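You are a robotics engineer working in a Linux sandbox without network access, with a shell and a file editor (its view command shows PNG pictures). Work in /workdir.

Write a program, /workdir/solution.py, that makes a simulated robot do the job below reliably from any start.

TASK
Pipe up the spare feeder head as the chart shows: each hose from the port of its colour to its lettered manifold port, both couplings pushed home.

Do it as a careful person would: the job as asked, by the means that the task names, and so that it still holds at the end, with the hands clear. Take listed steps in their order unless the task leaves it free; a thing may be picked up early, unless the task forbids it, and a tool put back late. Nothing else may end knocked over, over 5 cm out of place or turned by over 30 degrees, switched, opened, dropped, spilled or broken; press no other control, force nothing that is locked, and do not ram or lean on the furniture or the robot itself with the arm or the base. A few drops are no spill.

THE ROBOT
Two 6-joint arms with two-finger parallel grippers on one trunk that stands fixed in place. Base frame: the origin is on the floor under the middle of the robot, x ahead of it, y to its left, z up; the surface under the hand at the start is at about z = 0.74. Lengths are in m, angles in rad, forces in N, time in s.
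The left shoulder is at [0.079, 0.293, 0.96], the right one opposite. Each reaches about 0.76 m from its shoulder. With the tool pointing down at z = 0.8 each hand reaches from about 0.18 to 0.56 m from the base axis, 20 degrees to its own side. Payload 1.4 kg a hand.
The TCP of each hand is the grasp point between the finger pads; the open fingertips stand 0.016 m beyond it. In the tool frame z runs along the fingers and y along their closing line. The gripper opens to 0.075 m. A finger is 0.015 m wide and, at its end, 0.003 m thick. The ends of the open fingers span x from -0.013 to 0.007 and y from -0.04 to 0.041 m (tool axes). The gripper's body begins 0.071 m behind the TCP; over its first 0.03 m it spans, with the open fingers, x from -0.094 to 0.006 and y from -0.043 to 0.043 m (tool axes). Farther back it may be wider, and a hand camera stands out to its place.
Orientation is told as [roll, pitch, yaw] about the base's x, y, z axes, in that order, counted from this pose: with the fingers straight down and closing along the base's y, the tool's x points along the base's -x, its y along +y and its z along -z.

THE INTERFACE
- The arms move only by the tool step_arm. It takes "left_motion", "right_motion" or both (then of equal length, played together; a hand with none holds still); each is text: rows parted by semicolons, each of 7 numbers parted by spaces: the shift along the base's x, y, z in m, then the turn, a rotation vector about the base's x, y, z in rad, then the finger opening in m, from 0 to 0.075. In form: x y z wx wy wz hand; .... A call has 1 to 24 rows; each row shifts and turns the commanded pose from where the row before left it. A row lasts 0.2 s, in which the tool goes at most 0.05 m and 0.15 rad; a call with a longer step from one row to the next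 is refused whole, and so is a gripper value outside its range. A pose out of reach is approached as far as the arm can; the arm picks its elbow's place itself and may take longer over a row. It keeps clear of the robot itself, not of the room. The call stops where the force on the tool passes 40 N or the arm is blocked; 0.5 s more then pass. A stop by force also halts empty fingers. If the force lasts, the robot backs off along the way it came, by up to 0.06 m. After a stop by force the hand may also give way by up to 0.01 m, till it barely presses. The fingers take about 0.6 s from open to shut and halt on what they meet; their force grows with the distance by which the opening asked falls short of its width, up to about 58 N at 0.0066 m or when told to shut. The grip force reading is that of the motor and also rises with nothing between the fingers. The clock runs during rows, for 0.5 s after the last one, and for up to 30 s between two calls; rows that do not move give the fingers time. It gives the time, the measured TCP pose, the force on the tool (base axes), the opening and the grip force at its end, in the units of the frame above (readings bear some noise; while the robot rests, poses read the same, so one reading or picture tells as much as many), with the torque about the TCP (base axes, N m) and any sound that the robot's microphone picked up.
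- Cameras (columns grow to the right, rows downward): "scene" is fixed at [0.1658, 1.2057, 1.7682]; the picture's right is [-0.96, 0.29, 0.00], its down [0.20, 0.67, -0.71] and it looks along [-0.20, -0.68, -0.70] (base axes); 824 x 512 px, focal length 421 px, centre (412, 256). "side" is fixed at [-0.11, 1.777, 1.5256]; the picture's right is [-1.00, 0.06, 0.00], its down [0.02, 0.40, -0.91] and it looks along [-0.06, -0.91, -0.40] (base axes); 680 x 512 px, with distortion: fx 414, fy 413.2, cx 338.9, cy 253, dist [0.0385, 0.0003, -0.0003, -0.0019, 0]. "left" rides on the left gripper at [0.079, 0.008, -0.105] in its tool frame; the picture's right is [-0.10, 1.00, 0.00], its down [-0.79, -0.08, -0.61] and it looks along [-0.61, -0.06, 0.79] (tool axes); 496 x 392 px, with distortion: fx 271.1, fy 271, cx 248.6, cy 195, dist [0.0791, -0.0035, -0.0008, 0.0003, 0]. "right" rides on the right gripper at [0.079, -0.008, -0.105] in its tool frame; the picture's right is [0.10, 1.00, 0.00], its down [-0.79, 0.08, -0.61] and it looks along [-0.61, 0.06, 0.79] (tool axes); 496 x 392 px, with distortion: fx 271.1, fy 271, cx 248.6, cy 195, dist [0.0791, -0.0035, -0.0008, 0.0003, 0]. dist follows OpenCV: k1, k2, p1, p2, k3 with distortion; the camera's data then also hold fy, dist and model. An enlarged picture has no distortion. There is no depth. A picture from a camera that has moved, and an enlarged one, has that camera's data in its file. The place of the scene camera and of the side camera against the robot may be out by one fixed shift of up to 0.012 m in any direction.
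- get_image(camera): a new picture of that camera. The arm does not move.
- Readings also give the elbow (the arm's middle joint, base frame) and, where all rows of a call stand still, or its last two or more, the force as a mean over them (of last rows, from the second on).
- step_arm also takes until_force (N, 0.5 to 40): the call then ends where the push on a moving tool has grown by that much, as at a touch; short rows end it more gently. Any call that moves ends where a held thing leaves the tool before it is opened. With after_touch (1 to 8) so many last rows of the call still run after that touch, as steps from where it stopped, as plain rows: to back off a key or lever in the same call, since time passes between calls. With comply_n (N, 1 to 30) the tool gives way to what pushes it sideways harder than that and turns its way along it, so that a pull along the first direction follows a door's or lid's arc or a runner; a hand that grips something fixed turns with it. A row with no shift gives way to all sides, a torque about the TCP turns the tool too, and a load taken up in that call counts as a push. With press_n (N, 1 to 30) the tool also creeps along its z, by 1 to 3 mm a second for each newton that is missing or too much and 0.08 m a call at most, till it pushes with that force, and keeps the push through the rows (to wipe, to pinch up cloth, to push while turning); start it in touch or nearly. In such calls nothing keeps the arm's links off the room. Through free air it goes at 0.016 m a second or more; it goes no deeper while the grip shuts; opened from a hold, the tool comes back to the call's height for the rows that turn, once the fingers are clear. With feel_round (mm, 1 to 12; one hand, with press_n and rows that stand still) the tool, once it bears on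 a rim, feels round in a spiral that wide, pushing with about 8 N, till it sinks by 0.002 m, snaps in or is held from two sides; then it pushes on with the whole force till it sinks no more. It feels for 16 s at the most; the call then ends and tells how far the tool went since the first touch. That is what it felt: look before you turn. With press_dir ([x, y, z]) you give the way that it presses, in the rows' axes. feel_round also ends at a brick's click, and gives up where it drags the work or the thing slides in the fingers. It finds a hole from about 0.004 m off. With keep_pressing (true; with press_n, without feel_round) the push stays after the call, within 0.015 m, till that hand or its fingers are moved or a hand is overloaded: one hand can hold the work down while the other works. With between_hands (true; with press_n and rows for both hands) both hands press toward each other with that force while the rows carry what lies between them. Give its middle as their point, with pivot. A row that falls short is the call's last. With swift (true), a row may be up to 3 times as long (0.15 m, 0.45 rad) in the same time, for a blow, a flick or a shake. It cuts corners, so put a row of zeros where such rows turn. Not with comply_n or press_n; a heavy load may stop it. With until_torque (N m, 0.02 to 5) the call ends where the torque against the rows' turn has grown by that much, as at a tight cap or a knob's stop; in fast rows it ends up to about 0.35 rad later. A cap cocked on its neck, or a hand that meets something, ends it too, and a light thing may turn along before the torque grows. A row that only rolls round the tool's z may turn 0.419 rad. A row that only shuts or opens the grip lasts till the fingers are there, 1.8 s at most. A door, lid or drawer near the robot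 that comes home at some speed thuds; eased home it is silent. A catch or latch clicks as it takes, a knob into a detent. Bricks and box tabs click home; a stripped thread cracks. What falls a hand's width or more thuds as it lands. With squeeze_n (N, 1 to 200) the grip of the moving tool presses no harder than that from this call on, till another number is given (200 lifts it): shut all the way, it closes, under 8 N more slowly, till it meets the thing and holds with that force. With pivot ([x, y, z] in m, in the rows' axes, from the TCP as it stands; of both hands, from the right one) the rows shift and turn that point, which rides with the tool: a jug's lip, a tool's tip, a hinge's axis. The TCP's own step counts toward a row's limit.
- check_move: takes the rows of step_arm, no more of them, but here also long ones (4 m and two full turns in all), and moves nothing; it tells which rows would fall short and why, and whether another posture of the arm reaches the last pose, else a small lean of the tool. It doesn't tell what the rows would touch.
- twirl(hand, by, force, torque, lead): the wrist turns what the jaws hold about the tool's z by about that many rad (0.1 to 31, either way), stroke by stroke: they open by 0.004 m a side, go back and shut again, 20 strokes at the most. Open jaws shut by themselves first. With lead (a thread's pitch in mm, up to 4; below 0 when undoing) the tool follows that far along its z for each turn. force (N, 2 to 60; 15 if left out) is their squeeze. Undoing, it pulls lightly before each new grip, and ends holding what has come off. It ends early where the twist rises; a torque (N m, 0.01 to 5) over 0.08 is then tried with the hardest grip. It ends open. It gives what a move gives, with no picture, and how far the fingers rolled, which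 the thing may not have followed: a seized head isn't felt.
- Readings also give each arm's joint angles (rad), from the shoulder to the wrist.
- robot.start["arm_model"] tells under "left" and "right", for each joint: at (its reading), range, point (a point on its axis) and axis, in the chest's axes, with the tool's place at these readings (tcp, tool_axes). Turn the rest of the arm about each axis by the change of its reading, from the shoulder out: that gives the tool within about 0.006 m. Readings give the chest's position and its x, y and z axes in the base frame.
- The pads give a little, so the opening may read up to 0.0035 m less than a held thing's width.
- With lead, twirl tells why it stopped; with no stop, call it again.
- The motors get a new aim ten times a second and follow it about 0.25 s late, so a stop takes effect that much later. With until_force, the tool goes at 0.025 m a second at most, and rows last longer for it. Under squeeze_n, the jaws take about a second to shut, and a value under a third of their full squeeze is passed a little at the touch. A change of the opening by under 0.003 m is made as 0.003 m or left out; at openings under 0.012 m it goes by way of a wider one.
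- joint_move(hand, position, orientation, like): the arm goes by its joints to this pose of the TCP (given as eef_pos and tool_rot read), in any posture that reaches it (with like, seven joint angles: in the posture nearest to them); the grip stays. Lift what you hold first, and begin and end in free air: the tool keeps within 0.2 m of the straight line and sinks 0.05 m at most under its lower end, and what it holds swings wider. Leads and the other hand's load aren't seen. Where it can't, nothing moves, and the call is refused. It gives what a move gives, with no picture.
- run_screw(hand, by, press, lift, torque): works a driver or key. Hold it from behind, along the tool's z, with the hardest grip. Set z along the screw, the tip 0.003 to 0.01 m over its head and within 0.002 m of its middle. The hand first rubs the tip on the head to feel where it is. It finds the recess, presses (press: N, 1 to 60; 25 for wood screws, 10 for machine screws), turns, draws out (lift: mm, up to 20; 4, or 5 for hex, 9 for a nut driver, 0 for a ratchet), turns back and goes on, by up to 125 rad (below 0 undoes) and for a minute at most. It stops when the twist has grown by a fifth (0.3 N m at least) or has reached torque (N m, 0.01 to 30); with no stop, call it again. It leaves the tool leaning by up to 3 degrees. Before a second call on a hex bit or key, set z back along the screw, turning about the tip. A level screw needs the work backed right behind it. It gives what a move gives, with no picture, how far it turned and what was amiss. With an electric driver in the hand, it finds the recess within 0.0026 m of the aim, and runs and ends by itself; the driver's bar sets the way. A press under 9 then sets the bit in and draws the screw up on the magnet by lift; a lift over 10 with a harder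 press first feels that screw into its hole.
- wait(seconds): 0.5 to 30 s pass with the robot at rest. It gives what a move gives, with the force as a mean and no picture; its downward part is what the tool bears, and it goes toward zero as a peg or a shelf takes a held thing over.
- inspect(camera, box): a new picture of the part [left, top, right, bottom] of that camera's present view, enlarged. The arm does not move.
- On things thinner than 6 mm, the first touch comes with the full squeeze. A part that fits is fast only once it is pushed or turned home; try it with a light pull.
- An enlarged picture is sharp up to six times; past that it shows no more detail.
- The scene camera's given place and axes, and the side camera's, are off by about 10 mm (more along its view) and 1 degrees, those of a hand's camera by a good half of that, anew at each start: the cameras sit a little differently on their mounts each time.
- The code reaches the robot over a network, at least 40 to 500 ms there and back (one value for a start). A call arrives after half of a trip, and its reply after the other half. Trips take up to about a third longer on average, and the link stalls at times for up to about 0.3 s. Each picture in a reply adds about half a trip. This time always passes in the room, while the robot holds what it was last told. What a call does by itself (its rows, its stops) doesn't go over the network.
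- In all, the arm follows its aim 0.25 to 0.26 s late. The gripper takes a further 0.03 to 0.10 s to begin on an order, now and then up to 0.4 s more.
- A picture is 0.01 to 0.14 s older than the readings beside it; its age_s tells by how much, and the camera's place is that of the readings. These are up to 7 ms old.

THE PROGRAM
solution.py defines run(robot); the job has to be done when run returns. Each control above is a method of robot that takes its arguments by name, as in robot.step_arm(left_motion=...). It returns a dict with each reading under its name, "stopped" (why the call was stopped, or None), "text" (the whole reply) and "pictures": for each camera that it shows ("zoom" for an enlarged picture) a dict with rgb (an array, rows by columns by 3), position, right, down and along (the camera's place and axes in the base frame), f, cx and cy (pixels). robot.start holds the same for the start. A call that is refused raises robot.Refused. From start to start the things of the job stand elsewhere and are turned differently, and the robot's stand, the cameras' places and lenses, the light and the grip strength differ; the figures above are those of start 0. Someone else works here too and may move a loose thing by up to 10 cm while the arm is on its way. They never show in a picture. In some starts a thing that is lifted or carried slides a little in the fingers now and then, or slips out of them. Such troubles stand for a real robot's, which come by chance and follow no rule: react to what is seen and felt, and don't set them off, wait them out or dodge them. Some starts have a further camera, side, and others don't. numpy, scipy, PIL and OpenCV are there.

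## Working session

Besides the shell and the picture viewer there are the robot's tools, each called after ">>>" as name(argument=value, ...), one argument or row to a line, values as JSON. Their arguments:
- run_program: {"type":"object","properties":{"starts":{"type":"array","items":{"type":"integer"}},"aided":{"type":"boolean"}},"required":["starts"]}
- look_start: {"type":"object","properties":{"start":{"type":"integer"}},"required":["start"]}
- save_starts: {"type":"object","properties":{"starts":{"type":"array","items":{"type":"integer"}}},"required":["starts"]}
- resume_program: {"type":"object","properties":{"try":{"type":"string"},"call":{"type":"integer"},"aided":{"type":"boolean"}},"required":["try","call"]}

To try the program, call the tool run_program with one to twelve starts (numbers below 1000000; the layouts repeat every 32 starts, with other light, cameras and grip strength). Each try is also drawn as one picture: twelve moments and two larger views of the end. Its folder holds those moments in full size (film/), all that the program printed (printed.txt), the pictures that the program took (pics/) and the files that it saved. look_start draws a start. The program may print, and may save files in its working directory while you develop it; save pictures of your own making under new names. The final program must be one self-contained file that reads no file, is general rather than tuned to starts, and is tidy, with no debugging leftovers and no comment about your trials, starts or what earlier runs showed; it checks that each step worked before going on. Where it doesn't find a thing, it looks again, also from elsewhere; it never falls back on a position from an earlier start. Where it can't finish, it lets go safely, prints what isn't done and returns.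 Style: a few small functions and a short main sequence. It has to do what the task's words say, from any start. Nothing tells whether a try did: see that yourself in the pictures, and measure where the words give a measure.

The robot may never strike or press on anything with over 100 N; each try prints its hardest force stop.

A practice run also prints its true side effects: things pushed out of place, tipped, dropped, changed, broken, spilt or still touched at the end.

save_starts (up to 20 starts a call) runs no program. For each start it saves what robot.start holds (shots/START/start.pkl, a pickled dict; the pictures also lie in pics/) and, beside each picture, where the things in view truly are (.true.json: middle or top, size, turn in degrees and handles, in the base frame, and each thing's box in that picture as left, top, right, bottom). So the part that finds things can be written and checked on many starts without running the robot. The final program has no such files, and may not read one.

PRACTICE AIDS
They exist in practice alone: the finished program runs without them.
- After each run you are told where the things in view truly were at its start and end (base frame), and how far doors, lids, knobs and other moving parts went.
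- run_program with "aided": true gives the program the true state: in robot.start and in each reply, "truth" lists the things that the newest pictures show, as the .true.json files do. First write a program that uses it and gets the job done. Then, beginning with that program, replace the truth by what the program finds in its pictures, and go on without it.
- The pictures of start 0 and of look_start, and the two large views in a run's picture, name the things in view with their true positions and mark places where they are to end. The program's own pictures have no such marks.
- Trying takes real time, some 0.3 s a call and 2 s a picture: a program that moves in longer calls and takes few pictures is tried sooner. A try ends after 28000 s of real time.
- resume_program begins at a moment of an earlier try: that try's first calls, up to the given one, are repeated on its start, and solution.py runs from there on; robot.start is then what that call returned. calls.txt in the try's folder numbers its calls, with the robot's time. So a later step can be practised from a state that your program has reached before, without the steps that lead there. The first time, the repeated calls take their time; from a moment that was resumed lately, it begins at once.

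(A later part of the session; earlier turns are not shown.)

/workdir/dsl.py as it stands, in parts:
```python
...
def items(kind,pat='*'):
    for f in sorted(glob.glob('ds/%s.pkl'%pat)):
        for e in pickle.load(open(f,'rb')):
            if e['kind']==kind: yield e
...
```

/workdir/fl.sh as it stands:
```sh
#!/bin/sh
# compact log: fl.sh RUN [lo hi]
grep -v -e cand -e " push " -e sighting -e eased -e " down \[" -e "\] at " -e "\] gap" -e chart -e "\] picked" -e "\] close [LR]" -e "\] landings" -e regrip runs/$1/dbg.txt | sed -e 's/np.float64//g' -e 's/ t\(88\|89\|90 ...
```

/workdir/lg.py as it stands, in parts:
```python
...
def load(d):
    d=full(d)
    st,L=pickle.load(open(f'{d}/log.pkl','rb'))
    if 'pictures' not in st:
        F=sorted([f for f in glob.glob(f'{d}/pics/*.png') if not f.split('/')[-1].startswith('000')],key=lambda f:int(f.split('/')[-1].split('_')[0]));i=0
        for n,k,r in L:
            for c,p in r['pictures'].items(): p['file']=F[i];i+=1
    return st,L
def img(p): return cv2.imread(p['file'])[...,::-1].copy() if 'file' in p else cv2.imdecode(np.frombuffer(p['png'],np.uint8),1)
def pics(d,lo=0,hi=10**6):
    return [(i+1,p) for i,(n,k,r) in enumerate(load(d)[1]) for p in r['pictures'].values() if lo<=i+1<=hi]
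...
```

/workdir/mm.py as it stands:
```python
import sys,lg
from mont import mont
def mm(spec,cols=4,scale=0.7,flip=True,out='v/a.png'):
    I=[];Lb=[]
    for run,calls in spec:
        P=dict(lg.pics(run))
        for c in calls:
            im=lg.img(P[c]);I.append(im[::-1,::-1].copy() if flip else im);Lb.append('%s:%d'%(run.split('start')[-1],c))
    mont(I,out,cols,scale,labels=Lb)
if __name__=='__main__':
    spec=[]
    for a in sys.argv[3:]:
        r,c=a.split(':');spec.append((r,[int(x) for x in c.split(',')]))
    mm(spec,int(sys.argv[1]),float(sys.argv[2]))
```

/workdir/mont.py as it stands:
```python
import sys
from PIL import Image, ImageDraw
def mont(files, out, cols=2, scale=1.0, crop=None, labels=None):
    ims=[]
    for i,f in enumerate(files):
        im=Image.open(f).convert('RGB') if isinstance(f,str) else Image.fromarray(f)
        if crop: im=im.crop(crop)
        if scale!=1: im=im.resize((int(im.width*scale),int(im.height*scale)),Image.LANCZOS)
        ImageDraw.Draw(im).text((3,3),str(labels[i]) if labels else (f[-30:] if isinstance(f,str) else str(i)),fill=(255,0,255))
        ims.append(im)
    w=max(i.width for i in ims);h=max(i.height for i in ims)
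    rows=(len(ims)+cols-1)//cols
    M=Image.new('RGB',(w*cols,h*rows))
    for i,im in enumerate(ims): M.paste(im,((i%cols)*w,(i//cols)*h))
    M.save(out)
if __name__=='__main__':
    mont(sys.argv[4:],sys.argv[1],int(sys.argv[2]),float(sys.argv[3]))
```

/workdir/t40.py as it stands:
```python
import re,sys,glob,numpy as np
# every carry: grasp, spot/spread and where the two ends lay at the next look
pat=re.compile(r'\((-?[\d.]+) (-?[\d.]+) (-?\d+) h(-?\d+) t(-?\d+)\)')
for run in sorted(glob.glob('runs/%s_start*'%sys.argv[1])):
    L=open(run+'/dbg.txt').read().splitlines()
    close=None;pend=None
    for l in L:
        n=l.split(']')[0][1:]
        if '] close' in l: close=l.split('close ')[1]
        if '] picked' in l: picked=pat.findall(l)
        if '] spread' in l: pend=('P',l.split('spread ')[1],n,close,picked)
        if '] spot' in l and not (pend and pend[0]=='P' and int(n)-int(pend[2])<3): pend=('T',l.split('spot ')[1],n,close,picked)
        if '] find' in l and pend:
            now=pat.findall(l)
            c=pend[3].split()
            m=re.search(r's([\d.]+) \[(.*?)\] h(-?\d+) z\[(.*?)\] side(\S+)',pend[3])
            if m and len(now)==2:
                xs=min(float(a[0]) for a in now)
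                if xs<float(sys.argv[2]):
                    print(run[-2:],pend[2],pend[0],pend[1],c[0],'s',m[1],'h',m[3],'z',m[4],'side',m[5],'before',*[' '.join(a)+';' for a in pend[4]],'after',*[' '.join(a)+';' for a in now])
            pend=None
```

View /workdir/v/a.png

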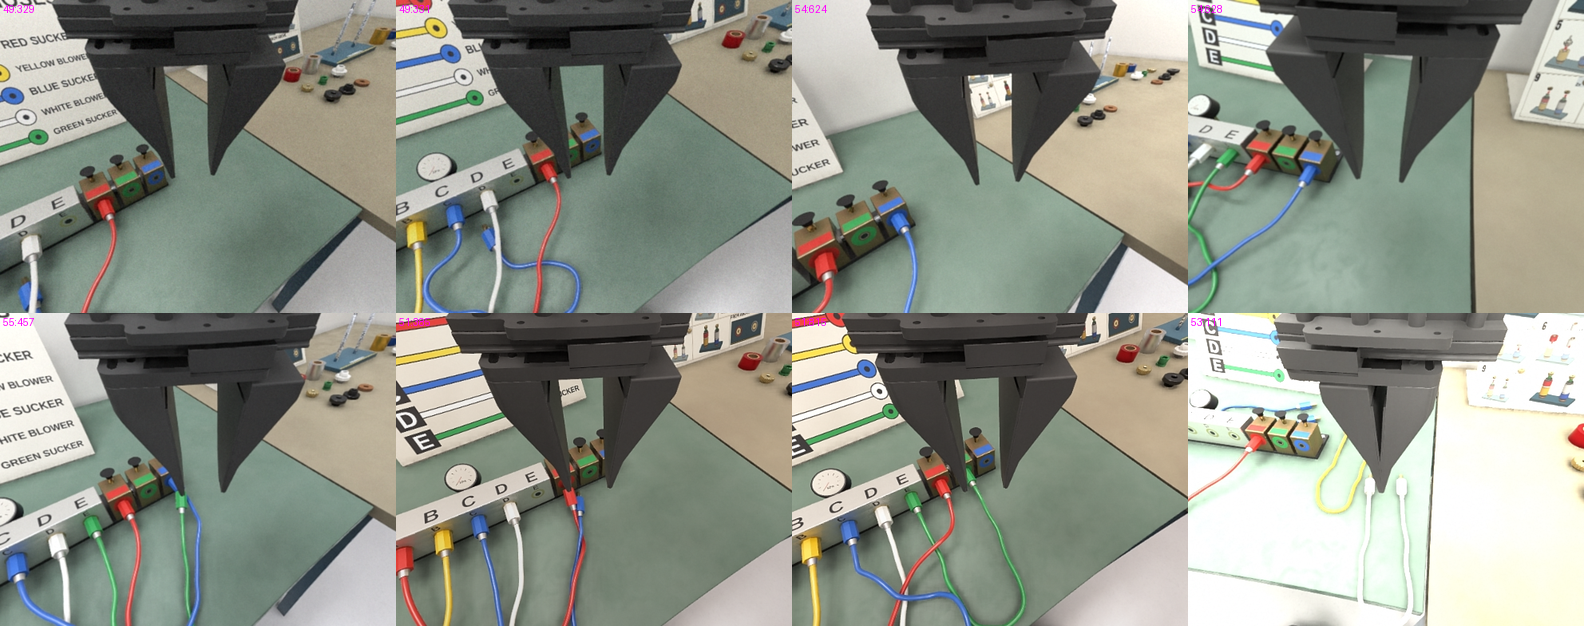

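```bash
cd /workdir && cat > t54.py <<'EOF'
import sys,glob,lg,numpy as np
seen={}
for d in sorted(glob.glob('runs/03[0-9]_start*'))+sorted(glob.glob('runs/02[6-9]_start*')):
    s=int(d.split('start')[1])
    if s in seen: continue
    try: st,L=lg.load(d[5:])
    except Exception: continue
    o={}
    for e in L[:50]:
        if e[0]=='inspect' and e[1]['camera'] not in o:
            o[e[1]['camera']]=np.median(lg.img(e[2]['pictures']['zoom']).reshape(-1,3),0).astype(int)
    seen[s]=o
print(len(seen),sorted((int(v[c].max()),'%d%s'%(s,c[0])) for s,v in seen.items() for c in v)[-16:])
print(sorted((int(v[c].max()),'%d%s'%(s,c[0])) for s,v in seen.items() for c in v)[:8])
EOF
python t54.py; ./fl.sh 033_start53 105 200; python -c "
import lg
print([c for c,_ in lg.pics('033_start53') if c<260])"
```

```text
45 [(152, '20r'), (152, '29l'), (153, '1l'), (155, '25l'), (155, '55l'), (156, '48l'), (157, '7l'), (158, '15l'), (158, '53l'), (158, '7r'), (159, '54r'), (163, '48r'), (163, '54l'), (167, '22l'), (168, '2l'), (254, '53r')]
[(119, '9r'), (121, '19l'), (122, '5l'), (123, '10r'), (123, '17r'), (123, '5r'), (125, '9l'), (127, '6l')]
[111] find white None 
[113] find white None 
[116] find white R c1.40 s.108 [.332 -.217] h8 -1 
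[119] close None
[122] find white None 
[124] find white R c1.46 s.072 [.368 -.213] h6 -1 
[127] close None
[129] find white None 
[131] find white None 
[134] find white R c1.53 s.072 [.379 -.273] h8 +1 
[137] close None
[139] find white None 
[141] find white None 
[144] find white R c1.64 s.144 [.297 -.22 ] h5 -1 
[147] close None
[151] find white None 
[153] find white R c1.92 s.108 [.343 -.28 ] h13 +1 
[156] close None
[159] find white None 
[161] find white None 
[163] find white None 
[165] find white None 
[167] find white None 
[169] find white R c1.96 s.025 [.423 -.267] h4 +1 
[172] near -.0 .0 [-7 -0 0.]
[172] close None
[174] find white None 
[176] find white None 
[179] find white R c2.00 s.025 [.41 -.205] h11 -1 
[182] near .44 .56 [5 1 -4.]
[182] a [.0031 -.0248 0 ] [0 .4]
[187] spot [-.05 -.2 -.03] 1.0 .55
[191] set down True .0159 None 
[197] find white L c.00 s.025 [.36 -.195] h-33 +1 PLUG 
[199] near 1.26 .69 [0 -1 3.]
[199] a [0 0 -0.] [0 0.]
[3, 5, 7, 9, 11, 13, 15, 17, 20, 22, 24, 26, 28, 30, 32, 34, 36, 39, 41, 43, 45, 47, 49, 51, 53, 64, 81, 83, 92, 111, 113, 116, 119, 122, 124, 127, 129, 131, 134, 137, 139, 141, 144, 147, 151, 153, 156, 159, 161, 163, 165, 167, 169, 172, 174, 176, 179, 182, 197, 199, 211, 230, 232, 241, 258]
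```

```bash
cd /workdir; ls shots | tr '\n' ' '; ls shots/0 shots/0/pics 2>/dev/null | head -20; python mm.py 4 0.8 033_start53:22,26,30,45,113,119,172,182
```

```text
0 1 10 11 12 13 14 15 16 17 18 19 2 20 21 22 23 24 25 26 27 28 29 3 30 31 4 5 6 7 8 9 shots/0:
pics
start.pkl

shots/0/pics:
000_left.json
000_left.png
000_left.true.json
000_right.json
000_right.png
000_right.true.json
000_scene.json
000_scene.png
000_scene.true.json
000_side.json
000_side.png
000_side.true.json
```

View /workdir/v/a.png

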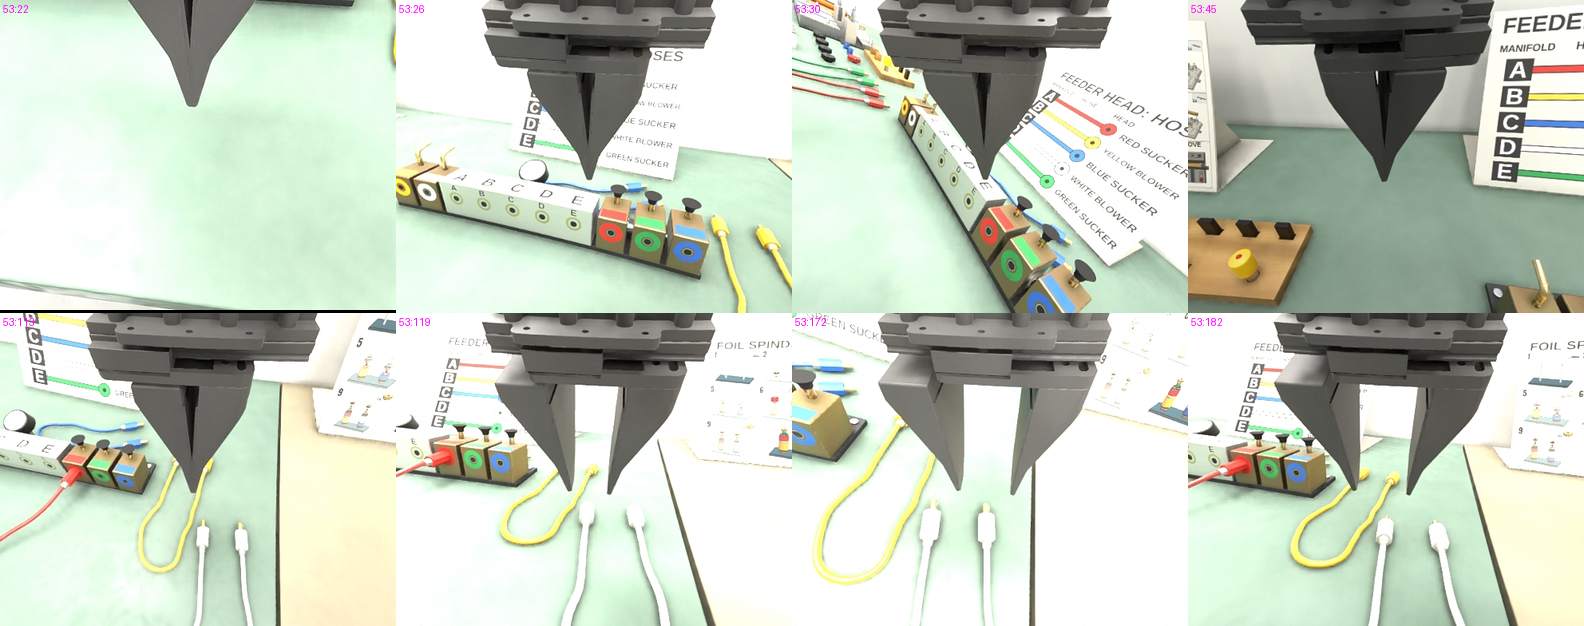

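>>> save_starts(
  starts=[1000,1001,1002,1003,1004,1005,1006,1007,1008,1009,1010,1011,1012,1013,1014,1015,1016,1017,1018,1019],
)

```text
shots/1000: start.pkl, pics/000_scene.true.json, pics/000_right.true.json, pics/000_left.true.json, pics/000_side.true.json
shots/1001: start.pkl, pics/000_scene.true.json, pics/000_right.true.json, pics/000_left.true.json, pics/000_side.true.json
shots/1002: start.pkl, pics/000_scene.true.json, pics/000_right.true.json, pics/000_left.true.json, pics/000_side.true.json
shots/1003: start.pkl, pics/000_scene.true.json, pics/000_right.true.json, pics/000_left.true.json, pics/000_side.true.json
shots/1004: start.pkl, pics/000_scene.true.json, pics/000_right.true.json, pics/000_left.true.json, pics/000_side.true.json
shots/1005: start.pkl, pics/000_scene.true.json, pics/000_right.true.json, pics/000_left.true.json, pics/000_side.true.json
shots/1006: start.pkl, pics/000_scene.true.json, pics/000_right.true.json, pics/000_left.true.json, pics/000_side.true.json
shots/1007: start.pkl, pics/000_scene.true.json, pics/000_right.true.json, pics/000_left.true.json, pics/000_side.true.json
shots/1008: start.pkl, pics/000_scene.true.json, pics/000_right.true.json, pics/000_left.true.json, pics/000_side.true.json
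shots/1009: start.pkl, pics/000_scene.true.json, pics/000_right.true.json, pics/000_left.true.json, pics/000_side.true.json
shots/1010: start.pkl, pics/000_scene.true.json, pics/000_right.true.json, pics/000_left.true.json, pics/000_side.true.json
shots/1011: start.pkl, pics/000_scene.true.json, pics/000_right.true.json, pics/000_left.true.json, pics/000_side.true.json
shots/1012: start.pkl, pics/000_scene.true.json, pics/000_right.true.json, pics/000_left.true.json, pics/000_side.true.json
shots/1013: start.pkl, pics/000_scene.true.json, pics/000_right.true.json, pics/000_left.true.json, pics/000_side.true.json
shots/1014: start.pkl, pics/000_scene.true.json, pics/000_right.true.json, pics/000_left.true.json, pics/000_side.true.json
shots/1015: start.pkl, pics/000_scene.true.json, pics/000_right.true.json, pics/000_left.true.json, pics/000_side.true.json
shots/1016: start.pkl, pics/000_scene.true.json, pics/000_right.true.json, pics/000_left.true.json, pics/000_side.true.json
shots/1017: start.pkl, pics/000_scene.true.json, pics/000_right.true.json, pics/000_left.true.json, pics/000_side.true.json
shots/1018: start.pkl, pics/000_scene.true.json, pics/000_right.true.json, pics/000_left.true.json, pics/000_side.true.json
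shots/1019: start.pkl, pics/000_scene.true.json, pics/000_right.true.json, pics/000_left.true.json, pics/000_side.true.json
```

```bash
cd /workdir && cat > t55.py <<'EOF'
import glob,cv2,numpy as np,lg,sys
from mont import mont
R=[]
for d in glob.glob('shots/*'):
    for c in ('left','right','scene'):
        im=cv2.imread('%s/pics/000_%s.png'%(d,c))[...,::-1]
        g=im.mean(2);R.append((c,d[6:],g.mean(),np.percentile(g,90),np.median(g[-60:,150:350])))
for c in ('left','right','scene'):
    S=sorted([r for r in R if r[0]==c],key=lambda r:r[2]);print(c,[(r[1],int(r[2]),int(r[4])) for r in S[:5]+S[-5:]])
st,L=lg.load('033_start53');I=[lg.img(st['pictures'][c]) for c in ('right','left','scene')]
print([i.mean().round() for i in I],{k:v for k,v in st['pictures']['right'].items() if k not in('png','rgb')},st['right_eef_pos'])
mont([cv2.resize(i,(496,392)) for i in I],'v/a.png',3,0.8)
EOF
python t55.py
```

```text
left [('1017', 98, 48), ('1012', 100, 43), ('14', 101, 41), ('1005', 102, 45), ('5', 106, 57), ('26', 140, 68), ('25', 140, 186), ('1006', 145, 68), ('2', 145, 61), ('24', 147, 72)]
right [('1004', 81, 43), ('16', 97, 38), ('1000', 107, 49), ('30', 108, 54), ('25', 109, 49), ('1002', 140, 77), ('13', 141, 94), ('18', 143, 185), ('7', 148, 72), ('27', 155, 63)]
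scene [('21', 104, 110), ('1015', 120, 106), ('23', 126, 141), ('29', 132, 115), ('5', 134, 113), ('24', 162, 130), ('25', 163, 162), ('17', 163, 159), ('7', 182, 167), ('1019', 183, 179)]
[np.float64(214.0), np.float64(124.0), np.float64(192.0)] {'position': array([ 0.2218, -0.4003,  1.1014]), 'right': array([-0.0916,  0.9958, -0.0065]), 'down': array([0.7887, 0.0765, 0.6101]), 'along': array([ 0.608 ,  0.0507, -0.7923]), 'f': 271.1, 'cx': 248.6, 'cy': 195.0, 'fy': 271.0, 'dist': array([ 0.0791, -0.0035, -0.0008,  0.0003,  0.    ]), 'model': 'radial', 'age_s': 0.039} [0.3013, -0.3937, 0.9967]
```

View /workdir/v/a.png

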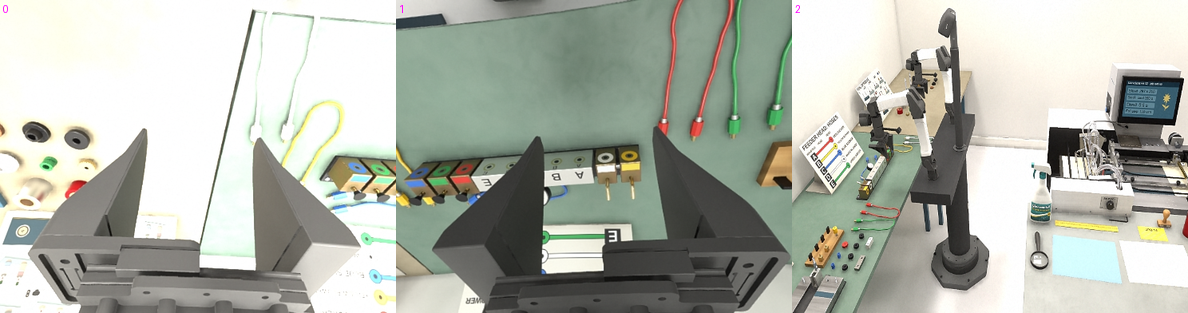

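```bash
cd /workdir && d=$(ls -d runs/032_start* | head -1); ls $d; grep -v -e cand -e sighting $d/dbg.txt | sed -n '8,22p' | cut -c1-220; ls t4[1-9].py; head -c 1500 t44.py; find . -name "*.py" -newer t40.py | xargs grep -l stops_of
```

```text
calls.txt
dbg.txt
film
film.png
log.pkl
pics
printed.txt
solution.py
[61] swing 123.2 (0.386 0.251 132 h-166 t6) (0.486 0.255 543 h19 t125)
[62] swing 124.3 (0.398 0.268 133 h-171 t3) (0.486 0.255 543 h19 t125)
[63] swing 125.3 (0.395 0.264 133 h-170 t4) (0.486 0.255 543 h19 t125)
[64] swing 126.4 (0.395 0.264 133 h-170 t4) (0.486 0.255 543 h19 t125)
[65] swing 127.4 (0.395 0.264 133 h-170 t4) (0.486 0.255 543 h19 t125)
[66] swing 128.4 (0.395 0.264 133 h-170 t4) (0.486 0.255 543 h19 t125)
[67] swing 129.5 (0.395 0.264 133 h-170 t4) (0.486 0.255 543 h19 t125)
[68] swing 130.5 (0.395 0.264 133 h-170 t4) (0.486 0.255 543 h19 t125)
[69] swing 131.6 (0.395 0.264 133 h-170 t4) (0.486 0.255 543 h19 t125)
[70] swing 132.6 (0.395 0.264 133 h-170 t4) (0.486 0.255 543 h19 t125)
[71] swing 133.7 (0.395 0.264 133 h-170 t4) (0.486 0.255 543 h19 t125)
[72] swing 134.9 (0.396 0.266 133 h-170 t4) (0.486 0.255 543 h19 t125)
[73] swing 135.9 (0.396 0.266 133 h-170 t4) (0.486 0.255 543 h19 t125)
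[74] swing 137.0 (0.396 0.266 133 h-170 t4) (0.486 0.255 543 h19 t125)
[76] VAR A 1.0 True 0.0161 [0.4703 0.0286] (0.374 0.248 9 h51 t90) (0.408 0.035 40 h1 t90)
t41.py
t42.py
t43.py
t44.py
t45.py
import re,glob,numpy as np,collections,lg
np.set_printoptions(precision=0,suppress=True,linewidth=200)
pat=re.compile(r'\((-?[\d.]+) (-?[\d.]+) (-?\d+) h(-?\d+) t(-?\d+)\)')
R=collections.defaultdict(list);odd=[]
for run in sorted(glob.glob('runs/032_start*')):
    st,L=lg.load(run[5:])
    for l in open(run+'/dbg.txt'):
        if '] find' in l: colour=l.split()[2]
        m=re.match(r'\[(\d+)\] VAR (\w) (\S+) (\w+) (\S+) \[\s*(\S+)\s+(\S+)\s*\](.*)',l)
        if not m: continue
        T=np.array(pat.findall(m[8]),float)
        if len(T)<2: continue
        side=float(m[3]);p=np.array([float(m[6]),float(m[7])])
        f=T[np.linalg.norm(T[:,:3]/[1,1,1000]-[*(p-[.075,0]),.04],axis=1).argmax()]
        r=L[int(m[1])-2][2];TT=[t['centre'] for t in r['truth'] if 'coupling' in t['name'] and colour in t['name']];g=min(TT,key=lambda c:c[2])
        row=[(f[0]-p[0])*1e3,(f[1]-p[1])*side*1e3,f[2],((f[3]+90)%180-90)*side,(g[0]-p[0])*1e3,(g[1]-p[1])*side*1e3,(r['left_eef_pos'][2]-.74)*1e3]
        R[m[2]].append(row)
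        if f[2]<0 or f[2]>25 or row[1]<90 or row[0]<-150 or m[4]!='True': odd.append((run[-2:],m[1],m[2],m[4],np.array(row)))
for k in sorted(R):
    a=np.array(R[k]);print(k,len(a),*[np.percentile(a[:,i],[2,10,50,90,98]) for i in (0,1,3,4,5)],a[:,6].mean().round())
for o in odd: print(*o)
./runs/032_start12/solution.py
./runs/032_start2/solution.py
./runs/032_start10/solution.py
./runs/032_start15/solution.py
./runs/032_start9/solution.py
./runs/032_start11/solution.py
./runs/032_start6/solution.py
./runs/032_start4/solution.py
./runs/032_start13/solution.py
./runs/032_start1/solution.py
```

```bash
cd /workdir && python t44.py; sed -n '/^def aloft2/,/DEV ONLY/p' runs/032_start1/solution.py
```

```text
A 158 [-143. -109.  -84.  -40.  -29.] [-10.  57. 169. 236. 280.] [-4.  7. 34. 55. 74.] [-143. -115.  -91.  -35.  -18.] [  6. 114. 217. 279. 303.] 108.0
E 158 [-123.  -95.  -76.  -22.  -10.] [ 33.  62. 161. 232. 288.] [-11.  16.  29.  57.  70.] [-110.  -86.  -68.  -22.   -4.] [ 71. 174. 237. 296. 342.] 127.0
F 158 [-113.  -82.  -66.  -17.   -2.] [-47.  76. 134. 208. 269.] [-21.   4.  22.  52.  63.] [-87. -69. -51. -12.  60.] [-54. 153. 188. 259. 325.] 142.0
H 158 [-121.  -87.  -67.  -13.   72.] [-20.  58. 156. 233. 318.] [-20.   8.  25.  51.  65.] [-101.  -74.  -53.   -4.   78.] [-23. 142. 223. 309. 357.] 138.0
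10 228 H True [ 71. 310.  59.  44.  73. 308. 147.]
10 259 H True [ 72. 309.  58.  39.  75. 304. 149.]
10 290 H True [ 73. 308.  58.  37.  75. 305. 149.]
10 565 H True [ 73. 308.  57.  38. 106. 327. 147.]
11 431 H True [ 79. 319.  57.  39.  79. 319. 131.]
13 173 H True [-62.  24.   8. -24. -25. 165. 135.]
13 181 F True [-62.  59.   9.   6. -26. 137. 147.]
13 449 H True [ 67. 306.  63.  39.  69. 303. 132.]
15 92 E True [-10.  60.   8.  61. -46. 208. 131.]
15 96 H True [-13.  39.   8.  52. -36. 206. 133.]
15 100 F True [-40. -44.   8.  15. -32. -22. 147.]
15 104 A True [-23.  -7.   8.  33. -79. 180.  93.]
15 123 A True [-11.  50.   8.  58. -75. 179.  92.]
15 127 E True [-10.  56.   8.  61. -34. 201. 134.]
15 131 F True [-12.  42.   8.  55. -22. 190. 148.]
15 154 A True [-144.  -78.    8.  -24. -144.  -61.   95.]
15 158 F True [-39. -43.   8.  16. -29. -29. 129.]
15 162 E True [-36. -38.   8.  15. -43.  36. 132.]
15 166 H True [-23. -20.   8.  24. -18.  50. 134.]
15 185 E True [-11.  51.   8.  58. -32. 200. 132.]
15 189 A True [-145.  -76.    8.  -24. -145.  -60.   93.]
15 197 F True [-37. -42.   8.  17. -20.   4. 149.]
15 221 F True [ 17. 348.  26. -21.  20. 343. 130.]
t2 169 A True [ -43.   52.    8.   -5. -108.  226.  133.]
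t2 219 A True [ -44.   79.    8.    5. -107.  225.  134.]
t4 235 A True [-49.  22.   8.  25.  -9.  53. 135.]
t4 239 E True [-51.  29.   8.  27. -11.  75. 136.]
t4 243 H True [-45. -20.   8.   9. -28. -20. 157.]
t4 247 F True [-39. -47.   8.   3.  -8. -58. 152.]
t4 266 H True [-45. -38.   8.   2. -37. -42. 153.]
t4 270 F True [-50.  48.   8.  34.  75. 182. 173.]
t4 274 E True [-47.  41.   8.  29.  -9.  77. 138.]
t4 278 A True [-51.  34.   8.  29.  -7.  40. 133.]
t4 394 F True [-75.  71.   8.  47.  77. 183. 169.]
t4 398 E True [-55.  63.   8.  34. -11. 101. 139.]
t4 402 H True [-48.  40.   8.  24.  -9.  51. 154.]
t4 406 A True [-60.  73.   8.  38. -18. 120. 136.]
t4 456 A True [-117.  -85.   11.  -52. -110.  -60.  135.]
t4 460 H True [-124.  -85.   11.  -55. -102.  -42.  142.]
t4 464 F True [-118.  -90.   11.  -50. -105.  -64.  172.]
t4 468 E True [-128.  -87.   11.  -59.  -86.  -17.  138.]
t6 91 F True [ 60. 192.  56.  67.  59. 193. 121.]
t6 95 E True [-26.  56.   8.  37. -20.  71. 116.]
t6 99 H True [-30.  27.   8.  27. -20.  32. 127.]
t6 103 A True [-29.  20.   8.  24. -21.  29. 126.]
t6 122 F True [-27.  73.   8.  46.  -8. 151. 141.]
t6 126 H True [-32.  17.   8.  23. -21.  30. 130.]
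t6 130 A True [-34.   5.   8.  18. -30.   9. 128.]
t6 134 E True [-23.  56.   8.  37. -20.  71. 115.]
t6 169 H True [-104.   88.    8.   15.  -90.  169.  129.]
t6 177 A True [-70.  59.   8.  -0. -30.  98. 121.]
t6 181 F True [-89.  78.   8.  11. -69. 146. 140.]
t6 200 H True [-31.  25.   8.  26. -21.  41. 129.]
t6 204 F True [-36.  84.   8.  51.  44. 280. 141.]
t6 208 E True [-29.  56.   8.  38. -19.  77. 116.]
t6 212 A True [-31.  16.   8.  22. -23.  19. 126.]
t6 277 A True [-71.  61.   8.  -1. -33.  92. 122.]
t6 285 H True [-89.  78.   8.   9. -54. 146. 129.]
t6 289 F True [-78.  66.   8.   4. -44. 121. 139.]
t6 308 E True [-33.  78.   8.  45. -17. 108. 113.]
t6 312 A True [-29.  68.   8.  42. -18.  83. 126.]
t6 316 H True [-37.   9.   8.  19. -28.  18. 131.]
t6 349 A True [-153.  276.    9.   35. -185.  323.  126.]
t6 423 H True [ 12. 281.  69.  24.  39. 315. 130.]
t6 544 E True [ 14. 300.  69.  23.   8. 315. 115.]
t6 548 H True [ 72. 323.  39.  45.  83. 313. 129.]
t6 575 H True [ 72. 322.  39.  44.  91. 307. 131.]
t6 579 E True [-12. 289.  64.  27.  13. 344. 116.]
t9 390 E True [-65.  39.   8.  33. -28.  87. 118.]
t9 394 A True [-61.  24.   8.  27. -31.  43.  91.]
t9 398 F True [-83.  77.   8.  49.  54. 177. 143.]
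t9 402 H True [-56.  15.   8.  20. -29.  23. 146.]
t9 421 F True [-67.  52.   8.  39.  60.  97. 143.]
t9 425 E True [-68.  53.   8.  37. -27. 105. 128.]
t9 429 A True [-59.  12.   8.  22. -27.  14.  90.]
t9 433 H True [-70.  61.   8.  39. -37. 132. 132.]
t9 452 H True [-52.  14.   8.  21. -29.  21. 144.]
t9 456 F True [-51. -55.   8.   0. -28. -72. 142.]
t9 460 E True [-60.  47.   8.  34. -28.  77. 128.]
t9 464 A True [-61.  46.   8.  33. -31.  73.  91.]
t9 483 H True [-51. -15.   8.  12. -31. -23. 132.]
t9 487 E True [-60.  46.   8.  33. -28.  78. 130.]
t9 491 A True [-54. -10.   8.  13. -27.   6.  92.]
t9 495 F True [-60.  43.   8.  34. -24.  84. 142.]
t9 514 A True [-75.  43.   8.  39. -27.  54.  90.]
t9 518 H True [-69.  52.   8.  36. -28. 108. 132.]
t9 522 F True [-84.  75.   8.  46.  54. 177. 142.]
t9 526 E True [-65.  45.   8.  33. -28.  77. 130.]
t9 545 A True [-153.  122.   10.   60. -139.  150.   88.]
t9 549 F True [-64. -63.   8.  -4. -36. -85. 121.]
t9 553 H True [-67. -34.   8.   1. -48. -44. 125.]
t9 557 E True [-79.  32.   8.  28. -40. 108. 126.]
def aloft2(arm, point, height, axes):
    yaw, rise = combinations(np.arange(-180, 180, 15), np.arange(-15, 91, 15)).T
    poses = frame([*point[:2], BENCH + height], about(UP, yaw) @ axes @ about(-LEFT, rise))
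    return poses[(abs(yaw) + abs(rise) + 1000 * ~arm.reaches(poses)).argmin()]
VAR = {'F': [(0.06,0.28,0.44,60,19),(0.0,0.15,0.33,60,19),(-0.03,0.05,0.18,30,10),(-0.03,0,0.06,0,0)],
       'H': [(0.05,0.26,0.44,60,-15),(-0.03,0.18,0.31,55,-15),(-0.05,0.09,0.16,25,10),(-0.03,0.01,0.06,0,0)],
       'E': [(0.04,0.24,0.44,55,5),(-0.04,0.19,0.28,45,10),(-0.05,0.1,0.14,20,15),(-0.03,0.01,0.06,0,0)]}
def stops_of(grasp, coupling, name):
    if name == 'A': return descent(grasp, coupling, 0.75, 0.06)
    site, tool = grasp.site, coupling @ hold_of(grasp)
    return [aloft2(grasp.arm, tool[:3, 3] + coupling[:3, :3] @ [x, site.side * y, 0], h, about(UP, site.side * yaw) @ tool[:3, :3] @ about(-LEFT, rise))
            for x, y, h, rise, yaw in VAR[name]]
def run(robot):
    job = Job([Arm(robot, "left"), Arm(robot, "right")])
    job.prepare()
    rng = np.random.default_rng(int(abs(job.head[1, 3]) * 1e5)); colours = ['red', 'green', 'blue']; probe = True
    while colours and len(_LOG) < 560:
        colour = colours[0]
        grasp = job.find(colour, [-1, 1], False)
        if grasp is None:
            colours.pop(0); continue
        grasp = job.take(colour, grasp, [-1, 1])
        if not grasp: continue
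        arm, side = grasp.arm, grasp.site.side
        if grasp.plugs:
            port = job.ports[2 if side < 0 else 7]
            for name in rng.permutation(['A', 'F', 'H', 'E']):
                stops = stops_of(grasp, port, name)
                if probe:
                    probe = False; start = arm.pose
                    ascent = [aloft(arm, start[:3, 3], part * 0.54, start[:3, :3]) for part in (0.3, 0.5, 0.75, 1)]
                    arm.move(shifted(start, UP * 0.04), *arm.route(*ascent, aloft(arm, stops[0][:3, 3], 0.54, stops[0][:3, :3])), pace=0.03)
                    for i in range(14):
                        r = robot.wait(seconds=0.5); dbg('swing', r['time'], tru(colour))
                    ok = arm.move(*arm.route(*stops), before(port, 0.06), pace=0.025)
                else:
                    ok = carry_hose(grasp, stops, before(port, 0.06))
                dbg('VAR', name, side, ok, arm.width, port[:2, 3], tru(colour))
                if not holds(arm): break
        job.tried = job.tried[-2:]
        job.transfer(colour, grasp, [rng.choice([-side, -side, side])])
    for arm in job.arms: withdraw(arm)


# ================= DEV ONLY
```

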